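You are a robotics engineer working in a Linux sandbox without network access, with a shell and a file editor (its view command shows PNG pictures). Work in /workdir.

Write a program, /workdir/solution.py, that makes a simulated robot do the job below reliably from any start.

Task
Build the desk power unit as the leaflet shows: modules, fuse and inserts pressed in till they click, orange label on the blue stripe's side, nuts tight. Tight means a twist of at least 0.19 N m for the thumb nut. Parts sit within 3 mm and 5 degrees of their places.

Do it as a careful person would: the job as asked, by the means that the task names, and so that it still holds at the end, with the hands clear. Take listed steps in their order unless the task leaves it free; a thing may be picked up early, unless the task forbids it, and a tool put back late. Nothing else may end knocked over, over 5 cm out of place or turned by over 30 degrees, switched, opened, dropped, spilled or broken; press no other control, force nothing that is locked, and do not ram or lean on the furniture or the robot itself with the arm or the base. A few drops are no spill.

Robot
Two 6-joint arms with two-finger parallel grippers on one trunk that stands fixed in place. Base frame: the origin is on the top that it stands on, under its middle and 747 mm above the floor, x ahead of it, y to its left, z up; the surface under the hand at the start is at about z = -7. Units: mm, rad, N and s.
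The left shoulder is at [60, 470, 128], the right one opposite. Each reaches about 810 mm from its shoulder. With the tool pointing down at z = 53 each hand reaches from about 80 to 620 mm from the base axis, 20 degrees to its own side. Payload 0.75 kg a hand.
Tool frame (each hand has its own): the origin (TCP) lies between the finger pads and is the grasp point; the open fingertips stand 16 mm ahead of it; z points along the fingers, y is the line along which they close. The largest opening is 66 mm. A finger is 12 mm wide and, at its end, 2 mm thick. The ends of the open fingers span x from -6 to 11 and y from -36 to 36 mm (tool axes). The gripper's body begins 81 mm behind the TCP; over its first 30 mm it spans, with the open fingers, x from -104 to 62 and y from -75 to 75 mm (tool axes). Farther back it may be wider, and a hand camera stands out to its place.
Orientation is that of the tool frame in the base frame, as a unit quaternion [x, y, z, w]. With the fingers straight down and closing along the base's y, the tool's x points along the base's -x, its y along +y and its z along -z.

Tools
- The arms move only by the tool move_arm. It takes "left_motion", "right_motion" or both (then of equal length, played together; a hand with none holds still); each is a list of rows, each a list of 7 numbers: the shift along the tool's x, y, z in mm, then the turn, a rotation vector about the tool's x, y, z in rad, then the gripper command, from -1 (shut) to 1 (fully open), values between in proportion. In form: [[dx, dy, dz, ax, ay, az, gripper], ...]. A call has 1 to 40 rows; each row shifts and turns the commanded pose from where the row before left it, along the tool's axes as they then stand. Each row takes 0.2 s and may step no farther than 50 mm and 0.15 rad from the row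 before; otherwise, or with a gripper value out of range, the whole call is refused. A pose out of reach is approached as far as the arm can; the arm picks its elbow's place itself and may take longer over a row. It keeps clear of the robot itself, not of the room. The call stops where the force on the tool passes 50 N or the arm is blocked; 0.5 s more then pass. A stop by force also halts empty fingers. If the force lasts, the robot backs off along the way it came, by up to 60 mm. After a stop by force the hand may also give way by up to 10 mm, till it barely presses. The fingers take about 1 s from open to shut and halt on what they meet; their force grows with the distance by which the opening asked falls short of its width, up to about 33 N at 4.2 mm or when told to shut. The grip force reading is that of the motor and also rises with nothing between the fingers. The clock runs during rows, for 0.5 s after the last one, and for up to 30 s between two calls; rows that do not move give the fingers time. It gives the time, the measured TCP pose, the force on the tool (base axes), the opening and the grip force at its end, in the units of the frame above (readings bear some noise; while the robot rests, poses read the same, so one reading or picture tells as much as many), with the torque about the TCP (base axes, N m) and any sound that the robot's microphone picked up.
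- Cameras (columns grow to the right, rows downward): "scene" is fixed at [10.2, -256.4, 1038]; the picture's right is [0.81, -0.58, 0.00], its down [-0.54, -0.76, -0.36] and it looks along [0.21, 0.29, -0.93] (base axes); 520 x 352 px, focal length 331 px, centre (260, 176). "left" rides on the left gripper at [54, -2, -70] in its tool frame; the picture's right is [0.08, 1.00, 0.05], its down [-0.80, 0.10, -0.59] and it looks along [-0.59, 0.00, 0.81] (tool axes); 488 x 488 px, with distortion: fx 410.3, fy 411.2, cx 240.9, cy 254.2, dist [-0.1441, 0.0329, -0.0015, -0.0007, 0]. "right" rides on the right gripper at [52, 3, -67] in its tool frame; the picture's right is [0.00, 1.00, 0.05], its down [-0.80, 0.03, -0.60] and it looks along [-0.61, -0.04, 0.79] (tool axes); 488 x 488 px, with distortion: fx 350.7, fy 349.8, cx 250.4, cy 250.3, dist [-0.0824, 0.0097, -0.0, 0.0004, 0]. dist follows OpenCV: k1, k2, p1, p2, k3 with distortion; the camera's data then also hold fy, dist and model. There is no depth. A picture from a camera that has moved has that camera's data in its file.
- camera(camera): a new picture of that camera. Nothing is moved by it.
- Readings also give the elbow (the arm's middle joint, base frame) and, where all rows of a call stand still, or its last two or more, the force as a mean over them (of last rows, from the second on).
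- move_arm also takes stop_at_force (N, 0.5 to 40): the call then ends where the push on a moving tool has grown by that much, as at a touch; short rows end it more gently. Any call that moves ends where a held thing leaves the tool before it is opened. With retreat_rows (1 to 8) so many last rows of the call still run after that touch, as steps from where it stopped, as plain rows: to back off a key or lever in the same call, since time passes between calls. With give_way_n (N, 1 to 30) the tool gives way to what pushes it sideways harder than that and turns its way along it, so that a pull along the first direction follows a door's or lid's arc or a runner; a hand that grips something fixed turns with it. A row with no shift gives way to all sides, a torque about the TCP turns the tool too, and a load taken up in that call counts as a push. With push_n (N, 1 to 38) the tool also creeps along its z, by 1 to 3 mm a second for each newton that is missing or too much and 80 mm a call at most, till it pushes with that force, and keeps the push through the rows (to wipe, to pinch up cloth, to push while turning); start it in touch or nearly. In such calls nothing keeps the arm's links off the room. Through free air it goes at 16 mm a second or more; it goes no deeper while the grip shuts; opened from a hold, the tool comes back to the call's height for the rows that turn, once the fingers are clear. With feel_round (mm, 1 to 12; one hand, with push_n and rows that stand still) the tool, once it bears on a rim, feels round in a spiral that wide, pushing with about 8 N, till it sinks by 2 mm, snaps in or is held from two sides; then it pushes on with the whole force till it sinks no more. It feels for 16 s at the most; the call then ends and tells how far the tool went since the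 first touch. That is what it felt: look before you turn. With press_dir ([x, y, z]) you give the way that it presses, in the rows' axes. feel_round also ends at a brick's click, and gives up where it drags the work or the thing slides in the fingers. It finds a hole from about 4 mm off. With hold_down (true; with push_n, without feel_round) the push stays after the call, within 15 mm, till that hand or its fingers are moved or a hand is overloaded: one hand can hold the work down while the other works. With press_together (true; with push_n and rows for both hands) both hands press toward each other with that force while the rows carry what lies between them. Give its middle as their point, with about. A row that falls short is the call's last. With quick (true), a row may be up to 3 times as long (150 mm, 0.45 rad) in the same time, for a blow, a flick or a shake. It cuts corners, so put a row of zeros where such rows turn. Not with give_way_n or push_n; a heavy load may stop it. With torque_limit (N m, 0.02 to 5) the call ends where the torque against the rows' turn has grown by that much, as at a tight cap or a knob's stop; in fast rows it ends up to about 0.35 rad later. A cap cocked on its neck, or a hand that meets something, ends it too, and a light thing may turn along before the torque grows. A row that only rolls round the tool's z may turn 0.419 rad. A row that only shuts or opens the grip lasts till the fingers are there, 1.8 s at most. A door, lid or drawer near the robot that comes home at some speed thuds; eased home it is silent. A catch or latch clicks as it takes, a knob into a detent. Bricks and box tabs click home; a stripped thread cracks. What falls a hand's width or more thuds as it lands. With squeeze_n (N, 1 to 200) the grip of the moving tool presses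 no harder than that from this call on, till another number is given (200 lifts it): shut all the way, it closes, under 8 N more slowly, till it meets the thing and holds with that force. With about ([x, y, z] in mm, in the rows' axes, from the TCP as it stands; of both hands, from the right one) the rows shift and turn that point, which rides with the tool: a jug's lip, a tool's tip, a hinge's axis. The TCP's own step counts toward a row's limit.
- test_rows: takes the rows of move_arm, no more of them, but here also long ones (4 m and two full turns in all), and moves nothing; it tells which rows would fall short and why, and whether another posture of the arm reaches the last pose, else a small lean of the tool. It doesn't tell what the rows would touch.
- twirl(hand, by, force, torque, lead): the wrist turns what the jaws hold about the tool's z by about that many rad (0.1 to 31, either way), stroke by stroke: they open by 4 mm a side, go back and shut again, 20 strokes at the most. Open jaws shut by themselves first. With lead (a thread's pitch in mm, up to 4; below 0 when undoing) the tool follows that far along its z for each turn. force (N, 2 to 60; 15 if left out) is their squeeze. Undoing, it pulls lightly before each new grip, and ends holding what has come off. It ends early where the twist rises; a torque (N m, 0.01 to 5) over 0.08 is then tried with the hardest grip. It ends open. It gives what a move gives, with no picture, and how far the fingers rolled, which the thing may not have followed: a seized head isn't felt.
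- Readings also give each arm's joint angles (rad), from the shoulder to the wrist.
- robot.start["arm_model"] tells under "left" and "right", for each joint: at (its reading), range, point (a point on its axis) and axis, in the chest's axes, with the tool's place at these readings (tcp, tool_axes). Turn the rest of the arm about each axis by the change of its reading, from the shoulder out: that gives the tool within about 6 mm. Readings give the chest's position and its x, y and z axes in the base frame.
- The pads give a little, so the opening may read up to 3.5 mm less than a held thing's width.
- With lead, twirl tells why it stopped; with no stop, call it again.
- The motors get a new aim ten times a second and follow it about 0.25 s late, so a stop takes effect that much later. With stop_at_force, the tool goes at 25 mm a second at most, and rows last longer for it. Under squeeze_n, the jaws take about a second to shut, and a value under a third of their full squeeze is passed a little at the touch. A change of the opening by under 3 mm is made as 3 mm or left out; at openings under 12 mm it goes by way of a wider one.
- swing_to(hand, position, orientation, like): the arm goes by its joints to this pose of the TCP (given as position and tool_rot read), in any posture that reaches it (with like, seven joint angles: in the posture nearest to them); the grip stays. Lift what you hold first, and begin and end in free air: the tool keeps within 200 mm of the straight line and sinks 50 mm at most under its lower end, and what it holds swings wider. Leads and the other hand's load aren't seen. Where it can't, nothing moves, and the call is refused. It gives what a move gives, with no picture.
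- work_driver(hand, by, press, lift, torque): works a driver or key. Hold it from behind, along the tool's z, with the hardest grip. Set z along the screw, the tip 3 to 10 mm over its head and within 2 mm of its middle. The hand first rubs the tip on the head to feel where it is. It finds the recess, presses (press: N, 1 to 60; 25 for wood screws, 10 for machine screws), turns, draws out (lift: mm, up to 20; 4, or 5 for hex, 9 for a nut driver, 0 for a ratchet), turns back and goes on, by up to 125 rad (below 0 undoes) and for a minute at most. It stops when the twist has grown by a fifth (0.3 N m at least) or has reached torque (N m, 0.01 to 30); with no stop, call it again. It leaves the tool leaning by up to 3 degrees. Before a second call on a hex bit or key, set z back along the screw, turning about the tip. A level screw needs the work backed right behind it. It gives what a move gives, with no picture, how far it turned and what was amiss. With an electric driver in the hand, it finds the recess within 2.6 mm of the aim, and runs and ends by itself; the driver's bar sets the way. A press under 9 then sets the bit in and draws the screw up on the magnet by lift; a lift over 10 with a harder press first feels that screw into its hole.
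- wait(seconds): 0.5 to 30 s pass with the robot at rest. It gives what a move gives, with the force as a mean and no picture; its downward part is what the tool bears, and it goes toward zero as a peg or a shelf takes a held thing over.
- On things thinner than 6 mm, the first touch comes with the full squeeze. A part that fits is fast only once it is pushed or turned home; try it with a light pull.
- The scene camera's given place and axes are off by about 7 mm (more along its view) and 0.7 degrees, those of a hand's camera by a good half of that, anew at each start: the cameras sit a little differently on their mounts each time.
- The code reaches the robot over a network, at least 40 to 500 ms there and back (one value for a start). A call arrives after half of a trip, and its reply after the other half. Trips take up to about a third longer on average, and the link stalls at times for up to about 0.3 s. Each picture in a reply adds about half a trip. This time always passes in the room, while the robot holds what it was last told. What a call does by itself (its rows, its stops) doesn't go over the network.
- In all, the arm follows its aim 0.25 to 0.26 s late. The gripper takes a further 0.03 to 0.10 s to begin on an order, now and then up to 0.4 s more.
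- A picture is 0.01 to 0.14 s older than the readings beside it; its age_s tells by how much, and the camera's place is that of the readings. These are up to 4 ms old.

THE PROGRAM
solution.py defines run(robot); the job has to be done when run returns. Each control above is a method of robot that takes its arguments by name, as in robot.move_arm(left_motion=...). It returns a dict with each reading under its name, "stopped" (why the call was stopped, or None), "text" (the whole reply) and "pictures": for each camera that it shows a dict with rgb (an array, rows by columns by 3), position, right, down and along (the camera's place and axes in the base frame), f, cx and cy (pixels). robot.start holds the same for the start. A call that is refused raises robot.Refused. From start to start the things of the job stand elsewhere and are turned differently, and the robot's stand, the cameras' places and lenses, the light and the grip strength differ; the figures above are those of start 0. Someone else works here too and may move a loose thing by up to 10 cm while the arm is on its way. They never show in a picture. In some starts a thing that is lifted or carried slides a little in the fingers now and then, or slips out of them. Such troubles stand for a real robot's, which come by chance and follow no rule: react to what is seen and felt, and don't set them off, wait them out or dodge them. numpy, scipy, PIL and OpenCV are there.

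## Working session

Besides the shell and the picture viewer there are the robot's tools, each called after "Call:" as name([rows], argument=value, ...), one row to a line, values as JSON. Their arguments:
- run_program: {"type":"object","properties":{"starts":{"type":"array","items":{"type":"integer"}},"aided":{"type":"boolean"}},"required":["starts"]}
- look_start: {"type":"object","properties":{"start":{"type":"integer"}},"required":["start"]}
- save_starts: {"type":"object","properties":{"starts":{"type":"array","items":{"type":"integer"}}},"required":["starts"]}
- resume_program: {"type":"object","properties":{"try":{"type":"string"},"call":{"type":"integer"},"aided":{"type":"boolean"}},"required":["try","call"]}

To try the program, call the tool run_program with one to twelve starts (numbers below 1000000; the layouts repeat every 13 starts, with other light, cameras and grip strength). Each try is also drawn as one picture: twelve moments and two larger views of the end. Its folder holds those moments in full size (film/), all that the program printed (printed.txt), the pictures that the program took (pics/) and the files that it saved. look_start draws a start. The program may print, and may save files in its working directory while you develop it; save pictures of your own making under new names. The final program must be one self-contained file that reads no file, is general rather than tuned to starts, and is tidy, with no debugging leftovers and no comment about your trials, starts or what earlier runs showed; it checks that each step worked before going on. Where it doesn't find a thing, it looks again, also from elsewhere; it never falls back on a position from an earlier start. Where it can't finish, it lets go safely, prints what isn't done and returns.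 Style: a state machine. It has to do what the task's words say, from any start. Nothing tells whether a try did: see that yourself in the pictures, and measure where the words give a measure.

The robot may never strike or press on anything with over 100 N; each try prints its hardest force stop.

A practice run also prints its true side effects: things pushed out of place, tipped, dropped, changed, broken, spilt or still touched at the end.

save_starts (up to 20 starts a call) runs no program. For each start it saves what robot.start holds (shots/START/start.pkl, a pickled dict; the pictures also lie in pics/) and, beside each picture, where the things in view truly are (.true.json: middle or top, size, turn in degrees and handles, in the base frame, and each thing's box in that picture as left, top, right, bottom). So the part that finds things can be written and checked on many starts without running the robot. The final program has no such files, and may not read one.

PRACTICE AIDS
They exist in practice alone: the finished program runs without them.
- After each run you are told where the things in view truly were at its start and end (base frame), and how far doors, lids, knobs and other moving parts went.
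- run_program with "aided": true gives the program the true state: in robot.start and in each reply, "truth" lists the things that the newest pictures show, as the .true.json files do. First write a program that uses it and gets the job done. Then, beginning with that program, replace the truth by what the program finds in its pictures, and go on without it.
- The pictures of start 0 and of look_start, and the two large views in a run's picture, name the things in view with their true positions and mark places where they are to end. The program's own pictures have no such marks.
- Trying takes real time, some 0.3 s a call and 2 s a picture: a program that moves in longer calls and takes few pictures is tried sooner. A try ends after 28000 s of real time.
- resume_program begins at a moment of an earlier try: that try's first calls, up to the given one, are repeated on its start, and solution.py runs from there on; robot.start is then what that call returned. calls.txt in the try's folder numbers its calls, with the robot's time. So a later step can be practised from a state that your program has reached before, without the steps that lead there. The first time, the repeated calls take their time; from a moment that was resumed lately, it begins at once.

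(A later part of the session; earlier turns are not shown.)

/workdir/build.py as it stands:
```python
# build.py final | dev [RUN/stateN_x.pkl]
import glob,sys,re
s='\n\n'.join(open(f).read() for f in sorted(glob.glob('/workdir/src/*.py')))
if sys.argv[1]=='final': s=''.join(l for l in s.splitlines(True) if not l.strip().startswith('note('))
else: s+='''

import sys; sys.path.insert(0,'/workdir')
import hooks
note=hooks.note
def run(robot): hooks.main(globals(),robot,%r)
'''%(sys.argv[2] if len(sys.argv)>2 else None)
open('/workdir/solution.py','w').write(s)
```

```bash
cd /workdir && cp -r src old/src_v7 && python build.py dev && (time python fake.py 19) 2>&1 | tail -20; tail -15 /tmp/fake_start19/out.txt; cat hooks.py | head -90
```

```text
real	0m25.397s
user	0m25.704s
sys	0m0.188s
== bring thumb nut call 576 t931 cpu25
== enter thumb nut call 579 t936 cpu25
  down h7.2 [-0.  0.  7. -0. -0.  0.] 
== check thumb nut call 586 t944 cpu25
  check h3.6 [-0.   0.   3.5  0.   0.  -0. ] 
== tighten thumb nut call 589 t947 cpu25
  gripped 24.3 h3.6 [-0.   0.   3.5  0.   0.  -0. ] 
   ! 607 torque  
  gripped 24.3 h3.6 [-0.   0.   3.5  0.   0.  -0. ] 
  twist 0.50 0.00 24.3
== check thumb nut call 617 t991 cpu25
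  check h1.8 [-0.   0.   1.8  0.   0.  -0. ] 
== choose  call 621 t997 cpu25
== finish  call 621 t997 cpu25
END left 0 cpu 25
# dev: logging, pictures and checkpoints for the built program
import sys,time,pickle,io,os,copyreg,numpy as np,cv2
from ex import Log
np.set_printoptions(precision=1,suppress=True,linewidth=200);cv2.setNumThreads(1)
G=None;F=None;R=None;LAST=[None,[]];STATE=[''];T0=time.process_time()
def say(*a,**k): print(*a,file=F,**k)
def six(P): return G['unnudge'](P)*[1,1,1,57.3,57.3,57.3]
def draw(pic,items,k=2):
    im=cv2.resize(np.clip(pic.rgb*245/np.percentile(pic.rgb[::4,::4],99.5),0,255).astype(np.uint8)[:,:,::-1],None,fx=k,fy=k,interpolation=cv2.INTER_CUBIC)
    for i,f in enumerate(items):
        for u in pic.project(G['apply'](f.view,f.trace.points)): cv2.circle(im,tuple((((u+.5)*k-.5)*16).astype(int)),16,[(0,255,0),(255,0,255)][i%2],-1,cv2.LINE_AA,4)
    cv2.imwrite('f%04d.jpg'%R.count,im,[1,80])
def fit(o,pic,f,extra=''):
    if LAST[0] is not pic: LAST[:]=pic,[]
    if f: LAST[1].append(f)
    draw(pic,LAST[1]);say('   #%d'%R.count,o.kind.name[:9],f and 'q%.2f c%.2f x%.1f n%d'%(f.quality,f.colouring,np.linalg.norm(f.x),f.count),extra,'' if f and f.good else 'BAD')
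def votes(v): return '{'+' '.join('%d/%d:%.1f'%(*k,x) for k,x in v.items())+'}' if len(v)>1 else ''
def note(tag,*a):
    if tag=='say': say(*a)
    elif tag=='state':
        j,s=a;STATE[0]=s.__name__;say('== %s %s call %d t%.0f cpu%.0f'%(s.__name__,j.steps[0].kind.name if j.steps else '',R.count,max(x.reply['time'] for x in j.arms),time.process_time()-T0))
        if s.__name__ in('choose','plan','bring','enter','tighten','recover','hunt','check'): save(j,s.__name__)
    elif tag=='fit': fit(*a)
    elif tag=='recognise':
        a[0].last_fit=a[1:]
        if STATE[0]=='pick': fit(*a,votes(a[0].votes))
    elif tag=='identify':
        o,out,pics=a;out=sorted(out,key=lambda x:-x[0])
        say('   id',o.kind.name,*['%.2f'%w+('' if v['base'] is None else '@%d,%d,%d y%d l%d %s'%(*v['base'][:3,3],G['yaw_of'](v['base'])*57.3,max(v['votes'],key=v['votes'].get)[0],votes(v['votes']) if i==0 else '')) for i,(w,_,_,v) in enumerate(out[:3])],sep=' | ')
        if STATE[0]!='survey':
            v=[x[3] for x in out if 'last_fit' in x[3]];fit(o,*v[0]['last_fit']) if v else draw(pics[0],[])
    elif tag=='leg':
        j=a[0];l=j.leg;t=j.part.pose@l.hold.grasp;say('  leg',l.hold.arm.name,'pitch %.0f cost %.1f'%(np.arcsin(t[2,0])*57.3,l.cost),t[:3,3],'sq' if l.hold.square else '',l.seat,l.stop or '')
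    elif tag=='height':
        j=a[0];say(' ',a[1],'h%.1f'%j.height(),six(G['inv'](j.in_trough(j.seat))@j.part.pose),j.belief.clicks or '')
class P(pickle.Pickler):
    def persistent_id(s,o):
        if o is R: return('robot',)
        if isinstance(o,G['Kind']): return('kind',o.name)
        if isinstance(o,G['Step']): return('step',G['STEPS'].index(o))
        if isinstance(o,(G['Picture'],G['Fit'])): return('none',)
        if isinstance(o,type) and G.get(o.__name__) is o and o.__module__==G['__name__']: return('class',o.__name__)
class U(pickle.Unpickler):
    def persistent_load(s,p):
        return {'robot':lambda:R,'none':lambda:None,'class':lambda:G[p[1]],'step':lambda:G['STEPS'][p[1]],'kind':lambda:[k for k in G.values() if isinstance(k,G['Kind']) and k.name==p[1]][0]}[p[0]]()
def save(j,state):
    if j.leg: vars(j.leg).update(holds=None,grasps=None,cloud=None,stop_costs=None,stops=None,seat_costs=None)
    P(open('state%d_%s.pkl'%(R.count,state),'wb')).dump(j)
class Loud(Log):
    def put(s,n,k,r):
        Log.put(s,n,k,r)
        if r.get('stopped') or r.get('heard') or 'short' in r.get('text',''): say('   !',s.count+1,r.get('stopped') or '',r.get('heard') or '',[l for l in r['text'].splitlines() if 'short' in l] or '')
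    def __getattr__(s,n):
        f=Log.__getattr__(s,n)
        def g(**k):
            for a in (JOB[0].arms if JOB and n=='move_arm' and RNG else ()):
                if a.name+'_motion' not in k: continue
                if not a.load: DROP.pop(a.name,0);continue
                DROP[a.name]=DROP.get(a.name,RNG.integers(2,9) if RNG.random()<.35 else -1)-1
                if DROP[a.name]==0:
                    say('DROP',a.load.kind.name,STATE[0],a.load.pose[:3,3])
                    for v in (min(1,(a.gap+10-33.2)/32.8),-1): f(**{a.name+'_motion':[[0]*6+[v]]})
            return f(**k)
        return g
JOB=[];DROP={};RNG=None
def main(g,robot,resume=None):
    global G,F,R,RNG
    n=int(os.getcwd().split("start")[-1].split("_")[0]);RNG=np.random.default_rng(n) if 1000<=n<2000 else None
    G=g;F=open('out.txt','w',buffering=1);R=Loud(robot)
    try:
        if resume:
            n,state=os.path.basename(resume)[5:-4].split('_');R.count=int(n);j=U(open('/workdir/runs/'+resume,'rb')).load()
            for a in j.arms: a.read(robot.start)
        else: j=G['Job'](R);state='survey'
        JOB.append(j);j.run(getattr(j,state));say('END left',len(j.steps),'cpu %.0f'%(time.process_time()-T0))
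    except Exception:
        import traceback;say(traceback.format_exc());raise
```

Call:
run_program(starts=[118,123,119,120,121,122,124,125,128,136], aided=true)

```text
start 118: the program ran to its end; ended at 1495 s after 833 calls; force stops 0; side effects: none; picture: runs/030_start118/film.png
truly, at the start (base frame, mm): socket trough middle [427.0, 6.0, 28.0], turned -99.0 degrees; cover frame middle [216.0, -1.0, 1.0], turned -119.0 degrees; switch module middle [465.0, -270.0, 19.0], turned 165.0 degrees; fuse module middle [441.0, 230.0, 17.0], turned -78.0 degrees; socket module middle [267.0, -435.0, 17.0], turned -131.0 degrees; socket module middle [300.0, 440.0, 17.0], turned -33.0 degrees; data module middle [343.0, 343.0, 17.0], turned 153.0 degrees; charger module middle [324.0, 272.0, 17.0], turned -155.0 degrees; fuse carrier middle [76.0, 247.0, 4.0], turned 6.0 degrees; network insert middle [177.0, -227.0, 4.0], turned -117.0 degrees; network insert middle [187.0, -351.0, 4.0], turned -103.0 degrees; thumb nut middle [148.0, -331.0, 2.0], turned -19.0 degrees; thumb nut middle [585.0, -292.0, 2.0], turned -132.0 degrees; parts holder middle [387.0, -292.0, 3.0], turned -88.0 degrees; leaflet middle [595.0, -24.0, 118.0], turned -97.0 degrees
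truly, at the end (base frame, mm): socket trough middle [422.0, 7.0, 28.0], turned -100.0 degrees; cover frame middle [421.0, 3.0, 42.0], turned -100.0 degrees; switch module middle [441.0, 121.0, 29.0], turned -100.0 degrees; fuse module middle [433.0, 73.0, 28.0], turned 80.0 degrees; socket module middle [417.0, -21.0, 28.0], turned 80.0 degrees; socket module middle [425.0, 26.0, 28.0], turned 80.0 degrees; data module middle [409.0, -68.0, 28.0], turned -100.0 degrees; charger module middle [401.0, -115.0, 28.0], turned -100.0 degrees; fuse carrier middle [433.0, 73.0, 46.0], turned 172.0 degrees; network insert middle [414.0, -57.0, 47.0], turned -100.0 degrees; network insert middle [410.0, -79.0, 47.0], turned -99.0 degrees; thumb nut middle [394.0, -157.0, 56.0], turned -56.0 degrees; thumb nut middle [448.0, 163.0, 56.0], turned -15.0 degrees; parts holder middle [387.0, -292.0, 3.0], turned -88.0 degrees

start 123: the program ran to its end; ended at 1746 s after 936 calls; force stops 0; side effects: none; picture: runs/030_start123/film.png
truly, at the start (base frame, mm): socket trough middle [369.0, 24.0, 23.0], turned -82.0 degrees; cover frame middle [193.0, -66.0, -2.0], turned 134.0 degrees; switch module middle [209.0, -287.0, 14.0], turned -102.0 degrees; fuse module middle [432.0, 171.0, 12.0], turned 12.0 degrees; socket module middle [214.0, -390.0, 12.0], turned 59.0 degrees; data module middle [337.0, 324.0, 12.0], turned 118.0 degrees; charger module middle [263.0, 358.0, 12.0], turned -9.0 degrees; fuse carrier middle [521.0, -286.0, 0.0], turned 175.0 degrees; network insert middle [645.0, -210.0, 0.0], turned 5.0 degrees; network insert middle [333.0, -385.0, 0.0], turned -166.0 degrees; thumb nut middle [401.0, 449.0, -1.0], turned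 67.0 degrees; thumb nut middle [317.0, -233.0, -1.0], turned 29.0 degrees; parts holder middle [443.0, -267.0, 0.0], turned -93.0 degrees; leaflet middle [601.0, 63.0, 134.0], turned -85.0 degrees
truly, at the end (base frame, mm): socket trough middle [364.0, 25.0, 23.0], turned -81.0 degrees; cover frame middle [365.0, 21.0, 36.0], turned 99.0 degrees; switch module middle [347.0, 128.0, 24.0], turned -81.0 degrees; fuse module middle [354.0, 85.0, 22.0], turned 99.0 degrees; socket module middle [361.0, 42.0, 22.0], turned -81.0 degrees; socket module middle [368.0, -1.0, 22.0], turned -81.0 degrees; data module middle [375.0, -45.0, 22.0], turned -81.0 degrees; charger module middle [382.0, -88.0, 22.0], turned 99.0 degrees; fuse carrier middle [354.0, 85.0, 39.0], turned -160.0 degrees; network insert middle [376.0, -34.0, 40.0], turned -81.0 degrees; network insert middle [379.0, -54.0, 40.0], turned -82.0 degrees; thumb nut middle [341.0, 167.0, 48.0], turned -102.0 degrees; thumb nut middle [388.0, -126.0, 48.0], turned -31.0 degrees; parts holder middle [443.0, -267.0, 0.0], turned -93.0 degrees; two-way radio middle [632.0, 497.0, 23.0], turned 83.0 degrees
Setback: the thumb nut has shifted in the fingers.

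start 119: the program ran to its end; ended at 1654 s after 868 calls; force stops 0; side effects: none; picture: runs/030_start119/film.png
truly, at the start (base frame, mm): socket trough middle [371.0, -12.0, 32.0], turned -98.0 degrees; cover frame middle [266.0, -129.0, 4.0], turned -96.0 degrees; switch module middle [351.0, 347.0, 22.0], turned 29.0 degrees; fuse module middle [342.0, -514.0, 20.0], turned 67.0 degrees; socket module middle [310.0, 258.0, 20.0], turned -93.0 degrees; socket module middle [464.0, 58.0, 20.0], turned 133.0 degrees; data module middle [121.0, 108.0, 20.0], turned 161.0 degrees; charger module middle [579.0, -255.0, 20.0], turned -129.0 degrees; fuse carrier middle [474.0, -67.0, 7.0], turned -62.0 degrees; network insert middle [188.0, 22.0, 7.0], turned 0.0 degrees; network insert middle [163.0, -213.0, 7.0], turned -138.0 degrees; thumb nut middle [245.0, 387.0, 5.0], turned 100.0 degrees; thumb nut middle [505.0, -197.0, 5.0], turned 169.0 degrees; parts holder middle [366.0, -372.0, 6.0], turned -146.0 degrees; leaflet middle [632.0, 33.0, 125.0], turned -96.0 degrees
truly, at the end (base frame, mm): socket trough middle [358.0, -13.0, 32.0], turned -99.0 degrees; cover frame middle [357.0, -17.0, 46.0], turned -100.0 degrees; switch module middle [377.0, 102.0, 33.0], turned -99.0 degrees; fuse module middle [369.0, 54.0, 31.0], turned -99.0 degrees; socket module middle [353.0, -41.0, 31.0], turned 80.0 degrees; socket module middle [361.0, 6.0, 31.0], turned 80.0 degrees; data module middle [345.0, -89.0, 31.0], turned -99.0 degrees; charger module middle [337.0, -137.0, 31.0], turned 81.0 degrees; fuse carrier middle [369.0, 54.0, 50.0], turned 173.0 degrees; network insert middle [350.0, -79.0, 51.0], turned -99.0 degrees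; network insert middle [346.0, -101.0, 51.0], turned -99.0 degrees; thumb nut middle [384.0, 145.0, 60.0], turned -95.0 degrees; thumb nut middle [330.0, -180.0, 60.0], turned -163.0 degrees; parts holder middle [366.0, -372.0, 6.0], turned -146.0 degrees

start 120: the program ran to its end; ended at 1798 s after 828 calls; force stops 0; side effects: none; picture: runs/030_start120/film.png
truly, at the start (base frame, mm): socket trough middle [361.0, -25.0, 27.0], turned -105.0 degrees; cover frame middle [156.0, 6.0, 0.0], turned -107.0 degrees; switch module middle [354.0, 237.0, 17.0], turned 137.0 degrees; fuse module middle [516.0, 251.0, 16.0], turned -67.0 degrees; socket module middle [172.0, -244.0, 16.0], turned 78.0 degrees; socket module middle [253.0, -332.0, 16.0], turned -50.0 degrees; data module middle [424.0, 302.0, 16.0], turned 67.0 degrees; charger module middle [419.0, 399.0, 16.0], turned 28.0 degrees; fuse carrier middle [424.0, -193.0, 2.0], turned 65.0 degrees; network insert middle [203.0, 219.0, 2.0], turned -45.0 degrees; network insert middle [371.0, -252.0, 2.0], turned 122.0 degrees; thumb nut middle [442.0, 0.0, 1.0], turned 119.0 degrees; thumb nut middle [199.0, -412.0, 1.0], turned -56.0 degrees; leaflet middle [589.0, -17.0, 126.0], turned -95.0 degrees; parts holder middle [342.0, -378.0, 16.0], turned -110.0 degrees; two-way radio middle [641.0, 436.0, 22.0], turned 52.0 degrees
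truly, at the end (base frame, mm): socket trough middle [364.0, -15.0, 27.0], turned -105.0 degrees; cover frame middle [363.0, -20.0, 40.0], turned -106.0 degrees; switch module middle [393.0, 92.0, 28.0], turned -105.0 degrees; fuse module middle [381.0, 47.0, 26.0], turned -105.0 degrees; socket module middle [369.0, 3.0, 26.0], turned -105.0 degrees; socket module middle [357.0, -42.0, 26.0], turned -105.0 degrees; data module middle [344.0, -87.0, 26.0], turned -105.0 degrees; charger module middle [332.0, -131.0, 26.0], turned 75.0 degrees; fuse carrier middle [381.0, 47.0, 45.0], turned 171.0 degrees; network insert middle [344.0, -98.0, 45.0], turned -106.0 degrees; network insert middle [350.0, -77.0, 45.0], turned -105.0 degrees; thumb nut middle [404.0, 132.0, 53.0], turned -63.0 degrees; thumb nut middle [321.0, -171.0, 53.0], turned -8.0 degrees; parts holder middle [342.0, -378.0, 16.0], turned -110.0 degrees; two-way radio middle [641.0, 436.0, 22.0], turned 52.0 degrees

start 121: the program ran to its end; ended at 1450 s after 811 calls; force stops 0; side effects: none; picture: runs/030_start121/film.png
truly, at the start (base frame, mm): socket trough middle [340.0, 14.0, 21.0], turned -92.0 degrees; cover frame middle [190.0, 61.0, -4.0], turned 88.0 degrees; switch module middle [236.0, -183.0, 13.0], turned -170.0 degrees; fuse module middle [413.0, 254.0, 11.0], turned 34.0 degrees; socket module middle [434.0, 337.0, 11.0], turned -147.0 degrees; socket module middle [184.0, -339.0, 11.0], turned -63.0 degrees; data module middle [104.0, 298.0, 11.0], turned -140.0 degrees; charger module middle [235.0, 306.0, 11.0], turned 53.0 degrees; fuse carrier middle [480.0, -268.0, -1.0], turned -74.0 degrees; network insert middle [288.0, -403.0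, -1.0], turned 131.0 degrees; network insert middle [298.0, -318.0, -1.0], turned -7.0 degrees; thumb nut middle [342.0, 486.0, -3.0], turned -161.0 degrees; leaflet middle [542.0, 20.0, 116.0], turned -100.0 degrees; parts holder middle [386.0, -369.0, -2.0], turned -56.0 degrees
truly, at the end (base frame, mm): socket trough middle [336.0, 19.0, 21.0], turned -93.0 degrees; cover frame middle [336.0, 14.0, 34.0], turned -93.0 degrees; switch module middle [342.0, 123.0, 22.0], turned -93.0 degrees; fuse module middle [339.0, 80.0, 20.0], turned 87.0 degrees; socket module middle [337.0, 37.0, 20.0], turned 87.0 degrees; socket module middle [334.0, -7.0, 20.0], turned -93.0 degrees; data module middle [332.0, -50.0, 20.0], turned -93.0 degrees; charger module middle [329.0, -93.0, 20.0], turned 86.0 degrees; fuse carrier middle [339.0, 80.0, 37.0], turned 167.0 degrees; network insert middle [334.0, -60.0, 38.0], turned -94.0 degrees; network insert middle [335.0, -40.0, 38.0], turned -94.0 degrees; thumb nut middle [344.0, 162.0, 46.0], turned 103.0 degrees; thumb nut middle [327.0, -132.0, 46.0], turned -160.0 degrees; parts holder middle [386.0, -369.0, -2.0], turned -56.0 degrees; two-way radio middle [603.0, 549.0, 84.0], turned -105.0 degrees
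Setback: the right hand did not get where it was sent.

start 122: the program ran to its end; ended at 1560 s after 840 calls; force stops 0; side effects: none; picture: runs/030_start122/film.png
truly, at the start (base frame, mm): socket trough middle [368.0, -6.0, 27.0], turned 91.0 degrees; cover frame middle [266.0, 139.0, 1.0], turned -89.0 degrees; switch module middle [506.0, 265.0, 18.0], turned 29.0 degrees; fuse module middle [66.0, -231.0, 16.0], turned -170.0 degrees; socket module middle [572.0, 319.0, 16.0], turned -79.0 degrees; socket module middle [250.0, -184.0, 16.0], turned 29.0 degrees; data module middle [161.0, 298.0, 16.0], turned -130.0 degrees; charger module middle [295.0, 513.0, 16.0], turned 131.0 degrees; fuse carrier middle [326.0, -259.0, 2.0], turned 81.0 degrees; network insert middle [479.0, -351.0, 3.0], turned 23.0 degrees; network insert middle [442.0, 157.0, 3.0], turned 133.0 degrees; thumb nut middle [450.0, -12.0, 2.0], turned -77.0 degrees; thumb nut middle [189.0, -223.0, 2.0], turned -162.0 degrees; leaflet middle [582.0, -16.0, 135.0], turned -91.0 degrees; parts holder middle [393.0, -342.0, 17.0], turned -83.0 degrees
truly, at the end (base frame, mm): socket trough middle [355.0, -5.0, 27.0], turned 89.0 degrees; cover frame middle [356.0, 0.0, 40.0], turned -91.0 degrees; switch module middle [354.0, -115.0, 28.0], turned 89.0 degrees; fuse module middle [354.0, -69.0, 26.0], turned 89.0 degrees; socket module middle [356.0, 23.0, 26.0], turned -91.0 degrees; socket module middle [355.0, -23.0, 26.0], turned -91.0 degrees; data module middle [356.0, 68.0, 26.0], turned 89.0 degrees; charger module middle [357.0, 114.0, 26.0], turned -91.0 degrees; fuse carrier middle [354.0, -69.0, 44.0], turned -179.0 degrees; network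 insert middle [353.0, 79.0, 45.0], turned 89.0 degrees; network insert middle [353.0, 58.0, 45.0], turned 89.0 degrees; thumb nut middle [353.0, -156.0, 53.0], turned 106.0 degrees; thumb nut middle [358.0, 155.0, 53.0], turned 46.0 degrees; parts holder middle [393.0, -342.0, 17.0], turned -83.0 degrees; two-way radio middle [628.0, 525.0, 13.0], turned -22.0 degrees
Setback: the socket module has shifted in the fingers.

start 124: the program ran to its end; ended at 1514 s after 862 calls; force stops 0; side effects: none; picture: runs/030_start124/film.png
truly, at the start (base frame, mm): socket trough middle [354.0, -49.0, 26.0], turned -95.0 degrees; cover frame middle [265.0, -2.0, -1.0], turned -102.0 degrees; switch module middle [546.0, 375.0, 16.0], turned 59.0 degrees; fuse module middle [456.0, 214.0, 15.0], turned 2.0 degrees; socket module middle [185.0, 152.0, 15.0], turned -50.0 degrees; socket module middle [301.0, 368.0, 15.0], turned 138.0 degrees; data module middle [112.0, -220.0, 15.0], turned -100.0 degrees; charger module middle [241.0, -345.0, 15.0], turned 75.0 degrees; fuse carrier middle [453.0, -120.0, 0.0], turned 26.0 degrees; network insert middle [401.0, -208.0, 1.0], turned -119.0 degrees; network insert middle [173.0, -48.0, 1.0], turned 95.0 degrees; thumb nut middle [485.0, 270.0, 0.0], turned -8.0 degrees; thumb nut middle [413.0, -285.0, 0.0], turned -13.0 degrees; parts holder middle [351.0, -373.0, 1.0], turned -116.0 degrees; leaflet middle [616.0, 52.0, 136.0], turned -96.0 degrees
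truly, at the end (base frame, mm): socket trough middle [354.0, -51.0, 26.0], turned -97.0 degrees; cover frame middle [354.0, -55.0, 39.0], turned 83.0 degrees; switch module middle [369.0, 60.0, 27.0], turned -97.0 degrees; fuse module middle [362.0, 14.0, 25.0], turned 83.0 degrees; socket module middle [356.0, -32.0, 25.0], turned 83.0 degrees; socket module middle [351.0, -79.0, 25.0], turned -97.0 degrees; data module middle [345.0, -125.0, 25.0], turned -97.0 degrees; charger module middle [339.0, -171.0, 25.0], turned 83.0 degrees; fuse carrier middle [362.0, 14.0, 43.0], turned 175.0 degrees; network insert middle [349.0, -114.0, 44.0], turned -97.0 degrees; network insert middle [346.0, -136.0, 44.0], turned -97.0 degrees; thumb nut middle [374.0, 102.0, 53.0], turned 46.0 degrees; thumb nut middle [333.0, -213.0, 53.0], turned -139.0 degrees; parts holder middle [351.0, -373.0, 1.0], turned -116.0 degrees; two-way radio middle [626.0, 414.0, 21.0], turned 109.0 degrees
Setback: the fuse carrier has shifted in the fingers.

start 125: the program ran to its end; ended at 1782 s after 805 calls; force stops 0; side effects: none; picture: runs/030_start125/film.png
truly, at the start (base frame, mm): socket trough middle [319.0, 35.0, 21.0], turned 90.0 degrees; cover frame middle [165.0, 48.0, -4.0], turned 88.0 degrees; switch module middle [167.0, 276.0, 12.0], turned 100.0 degrees; fuse module middle [395.0, 349.0, 11.0], turned 141.0 degrees; socket module middle [179.0, -182.0, 11.0], turned -166.0 degrees; socket module middle [452.0, 279.0, 11.0], turned 72.0 degrees; data module middle [433.0, 174.0, 11.0], turned -33.0 degrees; charger module middle [254.0, -220.0, 11.0], turned -7.0 degrees; fuse carrier middle [384.0, -152.0, -2.0], turned -124.0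 degrees; network insert middle [407.0, -102.0, -2.0], turned -87.0 degrees; network insert middle [457.0, -292.0, -2.0], turned 17.0 degrees; thumb nut middle [302.0, 319.0, -3.0], turned 59.0 degrees; thumb nut middle [130.0, -319.0, -3.0], turned -131.0 degrees; leaflet middle [582.0, -33.0, 131.0], turned -93.0 degrees; parts holder middle [378.0, -350.0, -2.0], turned -88.0 degrees
truly, at the end (base frame, mm): socket trough middle [325.0, 27.0, 21.0], turned 88.0 degrees; cover frame middle [325.0, 31.0, 34.0], turned 88.0 degrees; switch module middle [322.0, -78.0, 22.0], turned 88.0 degrees; fuse module middle [323.0, -35.0, 20.0], turned -92.0 degrees; socket module middle [324.0, 9.0, 20.0], turned -92.0 degrees; socket module middle [325.0, 53.0, 20.0], turned -91.0 degrees; data module middle [327.0, 96.0, 20.0], turned 88.0 degrees; charger module middle [328.0, 140.0, 20.0], turned -92.0 degrees; fuse carrier middle [323.0, -35.0, 37.0], turned 156.0 degrees; network insert middle [324.0, 86.0, 38.0], turned 88.0 degrees; network insert middle [324.0, 107.0, 38.0], turned 88.0 degrees; thumb nut middle [329.0, 179.0, 46.0], turned -104.0 degrees; thumb nut middle [321.0, -117.0, 46.0], turned 70.0 degrees; parts holder middle [378.0, -350.0, -2.0], turned -88.0 degrees; two-way radio middle [672.0, 411.0, 20.0], turned 93.0 degrees

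start 128: the program ran to its end; ended at 2133 s after 957 calls; force stops 2, the hardest at 51 N; side effects: none; picture: runs/030_start128/film.png
truly, at the start (base frame, mm): socket trough middle [367.0, -63.0, 32.0], turned -96.0 degrees; cover frame middle [183.0, -51.0, 4.0], turned -88.0 degrees; switch module middle [219.0, -389.0, 22.0], turned 9.0 degrees; fuse module middle [252.0, 192.0, 20.0], turned -175.0 degrees; socket module middle [354.0, 300.0, 20.0], turned 121.0 degrees; socket module middle [283.0, 15.0, 20.0], turned 35.0 degrees; data module middle [554.0, 227.0, 20.0], turned 118.0 degrees; fuse carrier middle [269.0, -311.0, 6.0], turned 104.0 degrees; network insert middle [430.0, -356.0, 6.0], turned -17.0 degrees; network insert middle [422.0, -169.0, 6.0], turned 55.0 degrees; thumb nut middle [460.0, 5.0, 5.0], turned 77.0 degrees; thumb nut middle [448.0, -275.0, 5.0], turned 52.0 degrees; parts holder middle [337.0, -421.0, 6.0], turned -74.0 degrees; leaflet middle [615.0, -91.0, 140.0], turned -93.0 degrees
truly, at the end (base frame, mm): socket trough middle [358.0, -61.0, 32.0], turned -98.0 degrees; cover frame middle [358.0, -66.0, 46.0], turned -98.0 degrees; switch module middle [374.0, 55.0, 33.0], turned -98.0 degrees; fuse module middle [368.0, 7.0, 31.0], turned 82.0 degrees; socket module middle [354.0, -90.0, 31.0], turned -98.0 degrees; socket module middle [361.0, -42.0, 31.0], turned -98.0 degrees; data module middle [348.0, -139.0, 31.0], turned -98.0 degrees; charger module middle [341.0, -187.0, 31.0], turned 82.0 degrees; fuse carrier middle [368.0, 7.0, 50.0], turned 171.0 degrees; network insert middle [349.0, -151.0, 51.0], turned -98.0 degrees; network insert middle [352.0, -128.0, 51.0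], turned -98.0 degrees; thumb nut middle [380.0, 98.0, 60.0], turned -58.0 degrees; thumb nut middle [335.0, -231.0, 60.0], turned -35.0 degrees; parts holder middle [337.0, -421.0, 6.0], turned -74.0 degrees; two-way radio middle [646.0, 404.0, 87.0], turned -23.0 degrees; number zero tile middle [351.0, 797.0, 36.0], turned -93.0 degrees
Setback: the fuse carrier does not go home.

start 136: the program ran to its end; ended at 1755 s after 861 calls; force stops 0; side effects: none; picture: runs/030_start136/film.png
truly, at the start (base frame, mm): socket trough middle [369.0, 24.0, 23.0], turned -82.0 degrees; cover frame middle [193.0, -66.0, -2.0], turned 134.0 degrees; switch module middle [209.0, -287.0, 14.0], turned -102.0 degrees; fuse module middle [432.0, 171.0, 12.0], turned 12.0 degrees; socket module middle [199.0, 159.0, 12.0], turned -7.0 degrees; socket module middle [214.0, -390.0, 12.0], turned 59.0 degrees; data module middle [337.0, 324.0, 12.0], turned 118.0 degrees; charger module middle [263.0, 358.0, 12.0], turned -9.0 degrees; fuse carrier middle [523.0, -285.0, 0.0], turned -107.0 degrees; network insert middle [648.0, -210.0, 0.0], turned 5.0 degrees; network insert middle [333.0, -385.0, 0.0], turned -166.0 degrees; thumb nut middle [401.0, 449.0, -1.0], turned 67.0 degrees; thumb nut middle [317.0, -233.0, -1.0], turned 29.0 degrees; leaflet middle [601.0, 63.0, 134.0], turned -85.0 degrees; parts holder middle [443.0, -267.0, 0.0], turned -93.0 degrees
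truly, at the end (base frame, mm): socket trough middle [365.0, 29.0, 23.0], turned -85.0 degrees; cover frame middle [365.0, 24.0, 36.0], turned -85.0 degrees; switch module middle [355.0, 134.0, 24.0], turned -85.0 degrees; fuse module middle [359.0, 90.0, 22.0], turned 95.0 degrees; socket module middle [363.0, 47.0, 22.0], turned -85.0 degrees; socket module middle [367.0, 3.0, 22.0], turned -85.0 degrees; data module middle [371.0, -41.0, 22.0], turned -85.0 degrees; charger module middle [375.0, -84.0, 22.0], turned 95.0 degrees; fuse carrier middle [359.0, 90.0, 39.0], turned -177.0 degrees; network insert middle [373.0, -30.0, 40.0], turned -84.0 degrees; network insert middle [375.0, -51.0, 40.0], turned -84.0 degrees; thumb nut middle [352.0, 173.0, 48.0], turned -99.0 degrees; thumb nut middle [378.0, -123.0, 48.0], turned -21.0 degrees; parts holder middle [443.0, -267.0, 0.0], turned -93.0 degrees; two-way radio middle [632.0, 497.0, 23.0], turned 83.0 degrees
Setback: the cover frame slipped out of the fingers.
```

```bash
cd /workdir; awk '/== choose fuse carrier/,/== choose cover frame/' runs/030_start128/out.txt | cut -c1-200 | head -190
```

```text
== choose fuse carrier call 483 t1069 cpu79
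== plan fuse carrier call 483 t1069 cpu79
  leg right pitch 1 cost 11.6 [ 277.3 -303.6   12.8] sq None (array([ 430., -360.]), np.float64(2.0943951023931953), 91, 0)
== inspect fuse carrier call 483 t1069 cpu84
   id | fuse carrier | 1.30@265,-307,0 y-158 l91 {91/0:10.5 76/0:7.4} | 1.28@265,-309,0 y-152 l91  | 1.25@264,-309,0 y-163 l91 
   #486 fuse carr q0.76 c1.00 x0.8 n36  
== pick fuse carrier call 486 t1081 cpu85
   #488 fuse carr q0.61 c1.00 x1.1 n66 {91/0:14.7 76/0:10.1} 
gap 16.3 17.59920163385664 [ 0.2  0.2 -0.7  0.   0.   0. ]
   #492 fuse carr q0.60 c1.00 x0.6 n56  
== relay fuse carrier call 492 t1092 cpu85
   #496 fuse carr q0.46 c1.00 x0.4 n58  
== plan fuse carrier call 499 t1109 cpu85
  leg right pitch -46 cost 8.6 [ 438.  -373.8   12.3] sq 9 
== inspect fuse carrier call 499 t1109 cpu90
   id | fuse carrier | 1.24@430,-360,0 y120 l91 {91/0:4.2 76/0:2.8} | 1.20@430,-359,0 y120 l91  | 1.20@431,-361,0 y120 l91 
   #502 fuse carr q0.71 c1.00 x0.5 n39  
== pick fuse carrier call 502 t1121 cpu91
   #504 fuse carr q0.82 c0.80 x0.8 n30 {91/0:7.9 76/0:4.9} 
gap 16.3 17.612411353612544 [ 0.3  1.1  0.5 -0.   0.  -0. ]
   #510 fuse carr q0.83 c0.70 x0.7 n20  
== bring fuse carrier call 510 t1137 cpu91
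   #513 socket tr q0.75 c1.00 x0.7 n122  
== enter fuse carrier call 514 t1148 cpu92
   #515 fuse carr q0.81 c1.00 x0.3 n20  
   #515 socket tr q0.73 c0.98 x1.9 n171  
   #517 fuse carr q0.80 c1.00 x0.3 n20  
   #517 socket tr q0.79 c0.96 x1.4 n199  
   #519 fuse carr q0.80 c1.00 x0.2 n20  
   #519 socket tr q0.76 c0.90 x1.3 n211  
  down h14.1 [-0.4 -0.  15.3  0.2 -0.1 -0.1] 
   #522 fuse carr q0.77 c1.00 x0.1 n20  
   #522 socket tr q0.71 c0.93 x0.5 n203  
  in h12.6 [-0.5 -0.4 13.7  0.   0.9  0.1] 
   ! 523 stopped in row 2 (right hand): it sank and bears again, or is held from two sides; the commanded pose is now the measured one  
   #524 fuse carr q0.74 c1.00 x0.1 n20  
   #524 socket tr q0.70 c0.79 x0.6 n212  
  felt h7.0 [-0.3  0.1  7.6 -0.7  0.8  0.2] 
   #526 fuse carr q0.77 c1.00 x0.0 n20  
   #526 socket tr q0.67 c0.86 x0.6 n211  
  in h7.0 [-0.2  0.   7.6  0.1  0.4  0.2] 
== check fuse carrier call 528 t1176 cpu93
   #531 socket tr q0.76 c0.88 x2.4 n272  
   #531 fuse carr q0.82 c1.00 x2.1 n30  
  check h6.7 [-0.2  0.3  7.2 -0.6 -1.4  0. ] 
== press fuse carrier call 531 t1182 cpu94
   #534 socket tr q0.68 c0.74 x1.3 n107  
  push [-4.9 -5.8 16.3] 0 None
  push [ 0.6  3.7 26.3] 0 None
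  push [ 0.6  5.1 31.6] 0 None
  push [ 3.1  9.8 40.7] 0 None
   ! 545 stopped in row 5 (right hand): the force on the tool passed its limit at 51 N (the readings are from after the stop); the commanded pose is now the measured one  
  push [1.9 4.  5.1] 0 stopped in row 5 (right hand): the force on the tool passed its limit at 51 N (the readings are from after the stop); the commanded pose is now the measured one
== check fuse carrier call 546 t1218 cpu95
   #549 socket tr q0.77 c0.95 x1.2 n272  
   #549 fuse carr q0.79 c0.89 x1.6 n30  
  check h3.8 [-0.1  0.4  4.2 -1.3  0.8  0. ] 
== press fuse carrier call 549 t1222 cpu96
   #552 socket tr q0.69 c0.80 x1.1 n114  
  push [ 2.   3.5 18.7] 0 None
  wiggled [-5.1 -7.7 17.2] 85.86589597151917
  push [ 8.2 12.6 32.3] 0 None
  wiggled [-1.6 -1.2 22.6] 85.62415362226889
  push [10.1 16.1 38.3] 0 None
   ! 564 stopped in row 5 (right hand): the force on the tool passed its limit at 50 N (the readings are from after the stop); the commanded pose is now the measured one  
  push [4.  5.7 5.8] 0 stopped in row 5 (right hand): the force on the tool passed its limit at 50 N (the readings are from after the stop); the commanded pose is now the measured one
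== check fuse carrier call 565 t1267 cpu96
   #568 socket tr q0.77 c0.95 x0.7 n279  
   #568 fuse carr q0.79 c0.87 x1.6 n30  
  check h3.4 [-0.1  0.3  3.8 -1.2  1.   0. ] 
== press fuse carrier call 568 t1271 cpu97
   #571 socket tr q0.70 c0.71 x0.9 n116  
  push [-4.8 -5.1 19.2] 0 None
  wiggled [-5.3 -7.7 17. ] 85.46422786446587
  push [ 5.4 10.1 32.2] 0 None
  wiggled [-5.8 -7.  22.5] 85.02465171692896
  push [ 2.6  6.  35. ] 0 None
  wiggled [-3.2 -2.7 27. ] 84.75829970373823
  push [ 7.2 13.6 41.2] 0 None
== check fuse carrier call 582 t1318 cpu98
   #585 socket tr q0.76 c0.96 x0.6 n286  
   #585 fuse carr q0.79 c0.98 x0.9 n32  
  check h3.1 [-0.2  0.1  3.3 -0.1 -0.2  0. ] 
TROUBLE the fuse carrier does not go home
== recover fuse carrier call 585 t1322 cpu98
   id | socket trough | 1.12@374,-65,0 y-97 l0 {0/0:9.5 0/180:7.0} | 1.11@374,-65,0 y81 l0  | 1.07@380,-20,0 y-97 l0 
   #588 socket tr q0.71 c0.93 x0.5 n234  
== check fuse carrier call 588 t1329 cpu99
   slid 0.6534691133539313 0.6924204142123138 [  1.9 -15.2   0.    0.   -0.    0.6]
   #590 socket tr q0.69 c0.60 x1.9 n247  
   #590 fuse carr q0.84 c0.86 x0.7 n30  
  check h2.8 [ 0.1 -0.   3.1  0.   0.3 -0. ] 
== press fuse carrier call 590 t1335 cpu100
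   #593 socket tr q0.66 c0.83 x1.3 n113  
  push [ 2.4  4.4 18.6] 0 None
  wiggled [-5.4 -6.6 14. ] 84.07992452620147
  push [-3.9 -3.8 20.4] 0 None
  wiggled [-4.  -4.4 19. ] 83.24990278452228
   ! 603  snap 
  push [ 3.8  7.9 29.8] 1 None
== check fuse carrier call 605 t1380 cpu102
   #608 socket tr q0.79 c0.99 x0.7 n272  
   #608 fuse carr q0.78 c0.93 x1.1 n19  
  check h-0.7 [ 0.1  0.1 -0.7 -0.6  0.3  0. ] 1
== choose cover frame call 608 t1383 cpu102
```

```bash
cd /workdir && cat tr.py t8.py t9.py; ls runs/030_start128 | grep -v '^f0\|^state' 
```

```text
# tr.py RUN name from to [v]: truth of a thing near the trough + calls
import sys,glob,pickle,numpy as np
f=open(glob.glob('/workdir/runs/%s*'%sys.argv[1])[0]+'/log.pkl','rb');a,b=map(int,sys.argv[3:5]);i=-1
R=lambda v,n=1:' '.join('%g'%round(float(x),n) for x in v)
while i<b:
    try:n,k,r=pickle.load(f)
    except EOFError: break
    if n=='note': continue
    i+=1
    if i<a: continue
    if n=='camera': print(i,'  cam',[(R(t['centre']),t['yaw'],t['tilt']) for t in r.get('truth',[]) if t['name'].startswith(sys.argv[2])])
    elif len(sys.argv)>5:
        h='left' if 'left_motion' in k or k.get('hand')=='left' else 'right';m=np.array(k.get(h+'_motion',[[0]*7]))
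        print(i,h[0],len(m),R(m.sum(0)[:3]),'r%.2f g%.1f'%(m[:,5].sum(),m[-1,6]),*[x for x in k if 'motion' not in x],'|',R(r[h+'_position']),'| F',R(r[h+'_contact_force'],0),'T',r[h+'_ft_torque'][2],'gap',r[h+'_finger_gap'],(r['stopped'] or '')[28:70],r.get('heard') or '')
from dev import *
import sys,dev,glob,re
for d in sorted(glob.glob('runs/02[79]_*') if len(sys.argv)<2 else glob.glob('runs/%s*'%sys.argv[1])):
    out=open(d+'/out.txt').read();T=None
    for m in re.finditer(r'== enter (fuse carrier|network insert) call (\d+)(.*?)\n== \w+ \w+ \w+ call (\d+)',out,re.S):
        T=T or Tape(d[5:]);hooks.G=vars(dev);hooks.R=T;j=hooks.U(open(d+'/state%s_enter.pkl'%m[2],'rb')).load()
        tool=j.aim(j.step.loose);loc=apply(inv(tool),j.trough.cloud);loc[:,1]=abs(loc[:,1]);loc=loc[norm(loc)>45]
        z=(inv(j.trough.pose)@tool)[:3,2];h=j.leg.hold.arm.name
        tq=max(norm(np.array(T.L[i][2][h+'_ft_torque'])) for i in range(int(m[2]),int(m[4])) if T.L[i][0]=='move_arm')
        print(d[5:],m[1][:4],h[0],'back dir %4.0f lean %.0f'%(bearing(-z)/DEG,np.arccos(-z[2])/DEG),box_distance(loc,hand_boxes(17))[5:].round(),'Tmax %.1f'%tq,*[a[0]+b.split('.')[0] for a,b in re.findall(r'(down|felt|in) h([-\d.]+)',m[3])])
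from dev import *
import sys,dev,glob,re,collections
S=collections.defaultdict(list);H=collections.Counter()
for d in sorted(glob.glob('runs/%s*'%sys.argv[1])):
    out=open(d+'/out.txt').read();T=Tape(d[5:]);M=[(int(m[3]),m[1],m[2]) for m in re.finditer(r'== (\w+) (.*)call (\d+)',out)]
    for i,(n,k,r) in enumerate(T.L):
        if r.get('heard'): H[str(r['heard']),n]+=1
        if n!='move_arm': continue
        h='left' if 'left_motion' in k else 'right';st=[m for m in M if m[0]<i][-1]
        S[st[1]].append((round(float(norm(np.array(r[h+'_ft_torque']))),2),d[-3:],i,st[2][:4],r[h+'_contact_force'][2]))
for s,v in S.items():
    v.sort(reverse=True);print(s,len(v),'p50 %.2f p99 %.2f'%tuple(np.percentile([x[0] for x in v],[50,99])));seen=set()
    print('    ',*[x for x in v if (x[1],x[3]) not in seen and not seen.add((x[1],x[3]))][:5])
print(H)
calls.txt
film
film.png
log.pkl
out.txt
pics
printed.txt
solution.py
```

```bash
cd /workdir; python tr.py 030_start128 "fuse c" 514 610 v | cut -c1-170
```

```text
514 r 6 -11.8 -3.5 13.3 r0.01 g-1.0 | 364.5 8.7 97.6 | F -1 -1 3 T -0.13 gap 16.7  
515   cam [('376 7 84', 169.0, 0)]
516 r 9 -7.3 1.8 8.2 r0.00 g-1.0 | 365.3 7.8 87.8 | F -0 0 2 T -0.13 gap 16.7  
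517   cam [('377 6 74', 169.0, 1)]
518 r 6 -1 0.9 0.9 r-0.01 g-1.0 | 364.9 7 86.3 | F 0 1 3 T -0.08 gap 16.7  
519   cam [('376 5 73', 169.0, 1)]
520 r 11 -5.2 0.1 6.2 r0.00 g-1.0 | 365.5 6.9 78.5 | F -1 -0 3 T -0.02 gap 16.7  
521 r 8 -9.2 -0.5 6.4 r-0.00 g-1.0 | 365.1 7.1 76.5 | F -4 -1 12 T -0.21 gap 16.7  
522   cam [('377 5 63', 169.0, 1)]
523 r 2 0 0 0 r-0.00 g-1.0 push_n feel_round press_dir | 364.8 6.4 70.7 | F -1 -8 -2 T 0.2 gap 16.7 ): it sank and bears again, or is held fro 
524   cam [('376 4 57', 169.0, 1)]
525 r 6 -4.9 0.2 6.3 r-0.01 g-1.0 | 365.1 6.8 70.6 | F -4 -11 5 T 0.12 gap 16.7  
526   cam [('376 5 57', 169.0, 1)]
527 r 1 0 0 0 r0.00 g-0.1 squeeze_n | 365.2 6.4 71.4 | F -2 -8 -0 T 0.11 gap 29.6  
528 r 8 14.6 -2.6 -43.3 r0.01 g-0.1 | 348.3 8.6 91.4 | F 2 6 -4 T 0.18 gap 29.6  
529 r 1 0 0 0 r0.00 g0.4 | 347.5 8.1 92 | F 2 1 -4 T 0.13 gap 44.5  
530 r 17 13.7 -19.4 -6.2 r1.59 g0.4 | 373.5 5.1 107.6 | F 10 14 0 T 0.04 gap 44.5  
531   cam [('376 5 57', 169.0, 1)]
532 r 1 0 0 0 r-0.00 g-0.8 | 373.4 5.2 107.8 | F 8 13 -1 T 0.0 gap 6.8  
533 r 4 -1.7 -0.5 16.1 r0.01 g-0.8 | 375.3 7.8 106.7 | F -7 -10 -3 T 0.02 gap 6.8  
534   cam [('376 5 57', 169.0, 1)]
535 r 7 4.5 2.2 15.3 r-0.00 g-0.8 | 373.5 6.9 92.7 | F -4 -7 -1 T -0.06 gap 6.8  
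536 r 5 -1.5 -0.4 0 r-0.01 g-0.8 | 374.3 7.8 92.2 | F 0 -2 2 T 0.0 gap 7.1  
537 r 4 -0.5 0.3 0 r0.01 g-0.8 | 374.3 7.8 92.2 | F -6 -10 0 T 0.04 gap 7.1  
538 r 4 -0.5 0.3 0 r0.00 g-0.8 | 374.8 9.2 92.4 | F -7 -11 -1 T 0.04 gap 6.8  
539 r 7 -0.7 0 -4.1 r0.00 g-0.8 | 373.5 9.7 93.4 | F -5 -8 -2 T -0.01 gap 6.8  
540 r 12 5.2 -1.4 13 r0.00 g-0.8 | 373.9 10.6 92.1 | F 2 3 14 T 0.04 gap 7.1  
541 r 12 11.2 0 16 r-0.00 g-0.8 | 372.2 8.3 89.7 | F -5 -6 16 T -0.02 gap 7.1  
542 r 10 7.6 0.6 12.7 r-0.00 g-0.8 | 371.9 8.2 89.3 | F 0 4 26 T -0.05 gap 7.1  
543 r 10 7.4 0.9 12.7 r-0.00 g-0.8 | 371.6 8.4 89.1 | F 0 5 31 T -0.05 gap 7.1  
544 r 10 6.4 1 11.1 r-0.00 g-0.8 | 371.2 8.5 88.8 | F 3 10 41 T -0.06 gap 7.1  
545 r 7 3 0.6 5.2 r-0.00 g-0.8 | 371.1 8.5 89.2 | F 2 4 5 T 0.01 gap 7.1 ): the force on the tool passed its limit  
546 r 6 -5.4 -1.9 -27 r0.00 g-0.8 | 370.3 7.4 102.1 | F 0 2 -4 T 0.0 gap 6.8  
547 r 1 0 0 0 r0.00 g0.4 | 370.3 7.4 102.2 | F 3 6 -2 T 0.0 gap 44.9  
548 r 4 3.6 -3.6 -2.9 r0.03 g0.4 | 373.9 4.9 107.7 | F 10 14 1 T 0.03 gap 44.9  
549   cam [('376 4 55', 169.0, 3)]
550 r 1 -0 -0 -0 r-0.00 g-0.8 | 373.1 4.1 107.7 | F 1 2 -3 T -0.03 gap 7.8  
551 r 4 -2.3 0.1 19.2 r0.00 g-0.8 | 375.2 8.5 104.8 | F -4 -6 -0 T -0.01 gap 7.8  
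552   cam [('376 4 55', 169.0, 3)]
553 r 8 5.2 2.3 16.4 r-0.01 g-0.8 | 374.9 9.6 92.5 | F -0 0 4 T 0.01 gap 7.8  
554 r 7 1.5 0.6 1.7 r0.01 g-0.8 | 374.4 7.7 89.4 | F -4 -7 1 T -0.01 gap 8.2  
555 r 4 -0.8 0.4 0 r-0.00 g-0.8 | 374.4 7.8 89.3 | F -7 -10 1 T -0.04 gap 7.8  
556 r 4 -0.7 0.4 0 r-0.00 g-0.8 | 374.9 8.1 89.4 | F 3 5 10 T 0.02 gap 7.8  
557 r 4 -0.4 0.8 0.1 r-0.01 g-0.8 | 375.2 8.6 89.4 | F 2 2 8 T -0.01 gap 7.8  
558 r 12 -0.9 -0.5 -5.1 r0.00 g-0.8 | 375.1 8.4 89.6 | F 5 7 7 T -0.01 gap 7.8  
559 r 14 14.7 0.9 28 r-0.00 g-0.8 | 374.3 7.9 89.3 | F 2 4 18 T 0.07 gap 7.8  
560 r 25 -3.2 0.7 -2.4 r0.00 g-0.8 | 374.2 7.9 89.3 | F -5 -8 18 T 0.0 gap 7.8  
561 r 11 10.1 2 15.2 r-0.00 g-0.8 | 374.1 8 89.1 | F 8 13 32 T 0.01 gap 7.8  
562 r 25 -2.3 -1 -2.5 r-0.00 g-0.8 | 373.8 8 89.1 | F -2 -0 22 T -0.01 gap 7.8  
563 r 11 9.9 2.4 15.2 r-0.00 g-0.8 | 373.6 8.2 88.7 | F 11 16 39 T 0.04 gap 7.8  
564 r 9 5.4 1 9 r-0.00 g-0.8 | 373.5 8.1 89.1 | F 4 6 6 T 0.01 gap 7.8 ): the force on the tool passed its limit  
565 r 6 -5.7 -1.9 -26.9 r0.00 g-0.8 | 372.6 7.1 102.9 | F 2 3 -5 T 0.03 gap 7.8  
566 r 1 0 -0 0 r0.00 g0.4 | 373 7.4 104.2 | F 1 2 -5 T 0.01 gap 44.9  
567 r 4 5.1 -0.2 -0.8 r0.02 g0.4 | 373.8 4 105.1 | F 8 12 -1 T -0.02 gap 44.9  
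568   cam [('376 4 55', 170.0, 3)]
569 r 1 0 0 0 r-0.00 g-0.8 | 373.9 4 105.2 | F 7 12 -1 T -0.03 gap 7.8  
570 r 4 -3.9 0.5 17.1 r0.00 g-0.8 | 374.5 9.2 104.2 | F -6 -9 0 T 0.0 gap 7.8  
571   cam [('376 4 55', 170.0, 3)]
572 r 8 6.4 0.6 15.9 r-0.00 g-0.8 | 373.7 8.8 91.1 | F 1 1 3 T 0.02 gap 7.8  
573 r 10 2.5 -0.8 9 r-0.01 g-0.8 | 374.6 9.4 89.3 | F 0 1 13 T 0.05 gap 7.8  
574 r 12 10.9 1.1 16 r-0.00 g-0.8 | 374 8.8 88.9 | F -4 -5 20 T -0.03 gap 7.8  
575 r 25 -3.1 0.8 -2.4 r0.00 g-0.8 | 373.7 8.8 88.9 | F -6 -8 18 T 0.06 gap 7.8  
576 r 11 9.9 2.1 15.2 r-0.00 g-0.8 | 373.6 8.9 88.7 | F 6 11 32 T 0.01 gap 7.8  
577 r 25 -2.3 -1 -2.5 r-0.00 g-0.8 | 373.2 9.1 88.5 | F -6 -7 22 T -0.01 gap 7.5  
578 r 11 9.9 2.3 15.2 r-0.00 g-0.8 | 372.8 9.2 88.3 | F 1 4 33 T 0.0 gap 7.1  
579 r 25 -2.3 -1.1 -2.5 r-0.00 g-0.8 | 372.7 9.1 88.3 | F -4 -3 27 T 0.0 gap 7.1  
580 r 11 8.9 2.4 13.6 r-0.00 g-0.8 | 372.8 9.1 88.2 | F 8 14 41 T 0.02 gap 7.1  
581 r 11 -39.8 -6 -68 r0.00 g-0.8 | 374.5 11.3 93 | F -3 -5 1 T 0.02 gap 7.8  
582 r 6 -2.7 -0.6 -19.6 r-0.00 g-0.8 | 373.1 9.6 103.3 | F -3 -4 -3 T -0.01 gap 7.8  
583 r 1 0 -0 0 r0.00 g0.4 | 373.4 10 103.5 | F 3 4 1 T 0.05 gap 44.9  
584 r 4 7.1 -1.4 -2 r0.01 g0.4 | 373.9 3.9 100.1 | F 9 13 0 T -0.02 gap 44.9  
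585   cam [('376 5 54', 171.0, 0)]
586 r 7 -3.4 -1.6 -39.4 r0.00 g0.4 | 374.6 -0.7 135.2 | F 1 2 -4 T 0.03 gap 44.9  
587 r 15 309.4 -189.1 -142.8 r1.45 g0.4 | 299.5 -403 241.7 | F 6 2 2 T 0.02 gap 44.9  
588   cam [('376 5 54', 171.0, 0)]
589 r 16 -299 218.3 185.3 r-1.45 g0.4 | 393 2 101.6 | F -8 -11 -1 T 0.0 gap 44.9  
590   cam [('376 5 54', 171.0, 0)]
591 r 1 0 0 0 r0.00 g-0.8 | 393.1 2.1 101.6 | F -5 -8 -1 T 0.0 gap 7.5  
592 r 4 -3.9 18.7 -6.3 r-0.02 g-0.8 | 375 7.9 93.8 | F 8 11 -0 T 0.04 gap 7.5  
593   cam [('376 5 54', 171.0, 0)]
594 r 5 1 -0.4 3.4 r0.00 g-0.8 | 375.5 9.2 90.3 | F 7 10 0 T 0.0 gap 7.5  
595 r 5 1.2 0.9 -0.2 r0.00 g-0.8 | 374.5 7.3 90 | F 9 14 -0 T 0.02 gap 7.5  
596 r 4 -0.8 0.2 -0 r0.00 g-0.8 | 374.5 7.3 90 | F 4 4 -3 T 0.0 gap 7.5  
597 r 4 -0.8 0.3 -0 r0.00 g-0.8 | 374 8.3 91.8 | F 1 1 -3 T 0.0 gap 7.5  
598 r 13 4.6 1.3 21.4 r0.00 g-0.8 | 374.4 10.4 88.6 | F -1 -3 5 T 0.05 gap 7.5  
599 r 12 11 0.9 16 r-0.00 g-0.8 | 373.5 10.3 88.4 | F 3 5 18 T 0.01 gap 7.5  
600 r 25 -2.3 -1 -2.5 r-0.00 g-0.8 | 373.6 9.4 88.1 | F -6 -7 14 T 0.0 gap 7.5  
601 r 11 10.1 1.7 15.3 r-0.00 g-0.8 | 373.1 9.4 87.6 | F -5 -4 20 T -0.01 gap 7.5  
602 r 25 -2.3 -1 -2.5 r-0.00 g-0.8 | 373 9.5 87.3 | F -3 -4 19 T -0.02 gap 7.1  
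603 r 11 9.8 2.1 15.3 r-0.00 g-0.8 | 372.8 9.7 84.7 | F 4 8 30 T 0.02 gap 7.1  snap
604 r 10 -32.9 -3.9 -56.8 r0.00 g-0.8 | 374.4 12.9 91 | F -4 -6 -2 T 0.0 gap 7.5  
605 r 6 -2.7 -0.5 -19.6 r-0.00 g-0.8 | 373 11 99.4 | F 1 1 -4 T 0.01 gap 7.5  
606 r 1 0 0 0 r-0.00 g0.4 | 373.4 10.3 99.3 | F 0 1 -5 T -0.02 gap 44.5  
607 r 4 7.2 -1.1 -6.6 r0.00 g0.4 | 374.1 5.1 108.9 | F 10 13 -0 T -0.03 gap 44.5  
608   cam [('376 4 50', 172.0, 2)]
609 r 1 -0 0 0 r0.00 g1.0 | 374.1 5.1 108.9 | F 9 13 -0 T -0.02 gap 65.6  
610 r 9 84.4 183 -6 r-0.15 g1.0 | 185.3 -61.7 106.5 | F 3 10 -1 T -0.02 gap 65.6  
```

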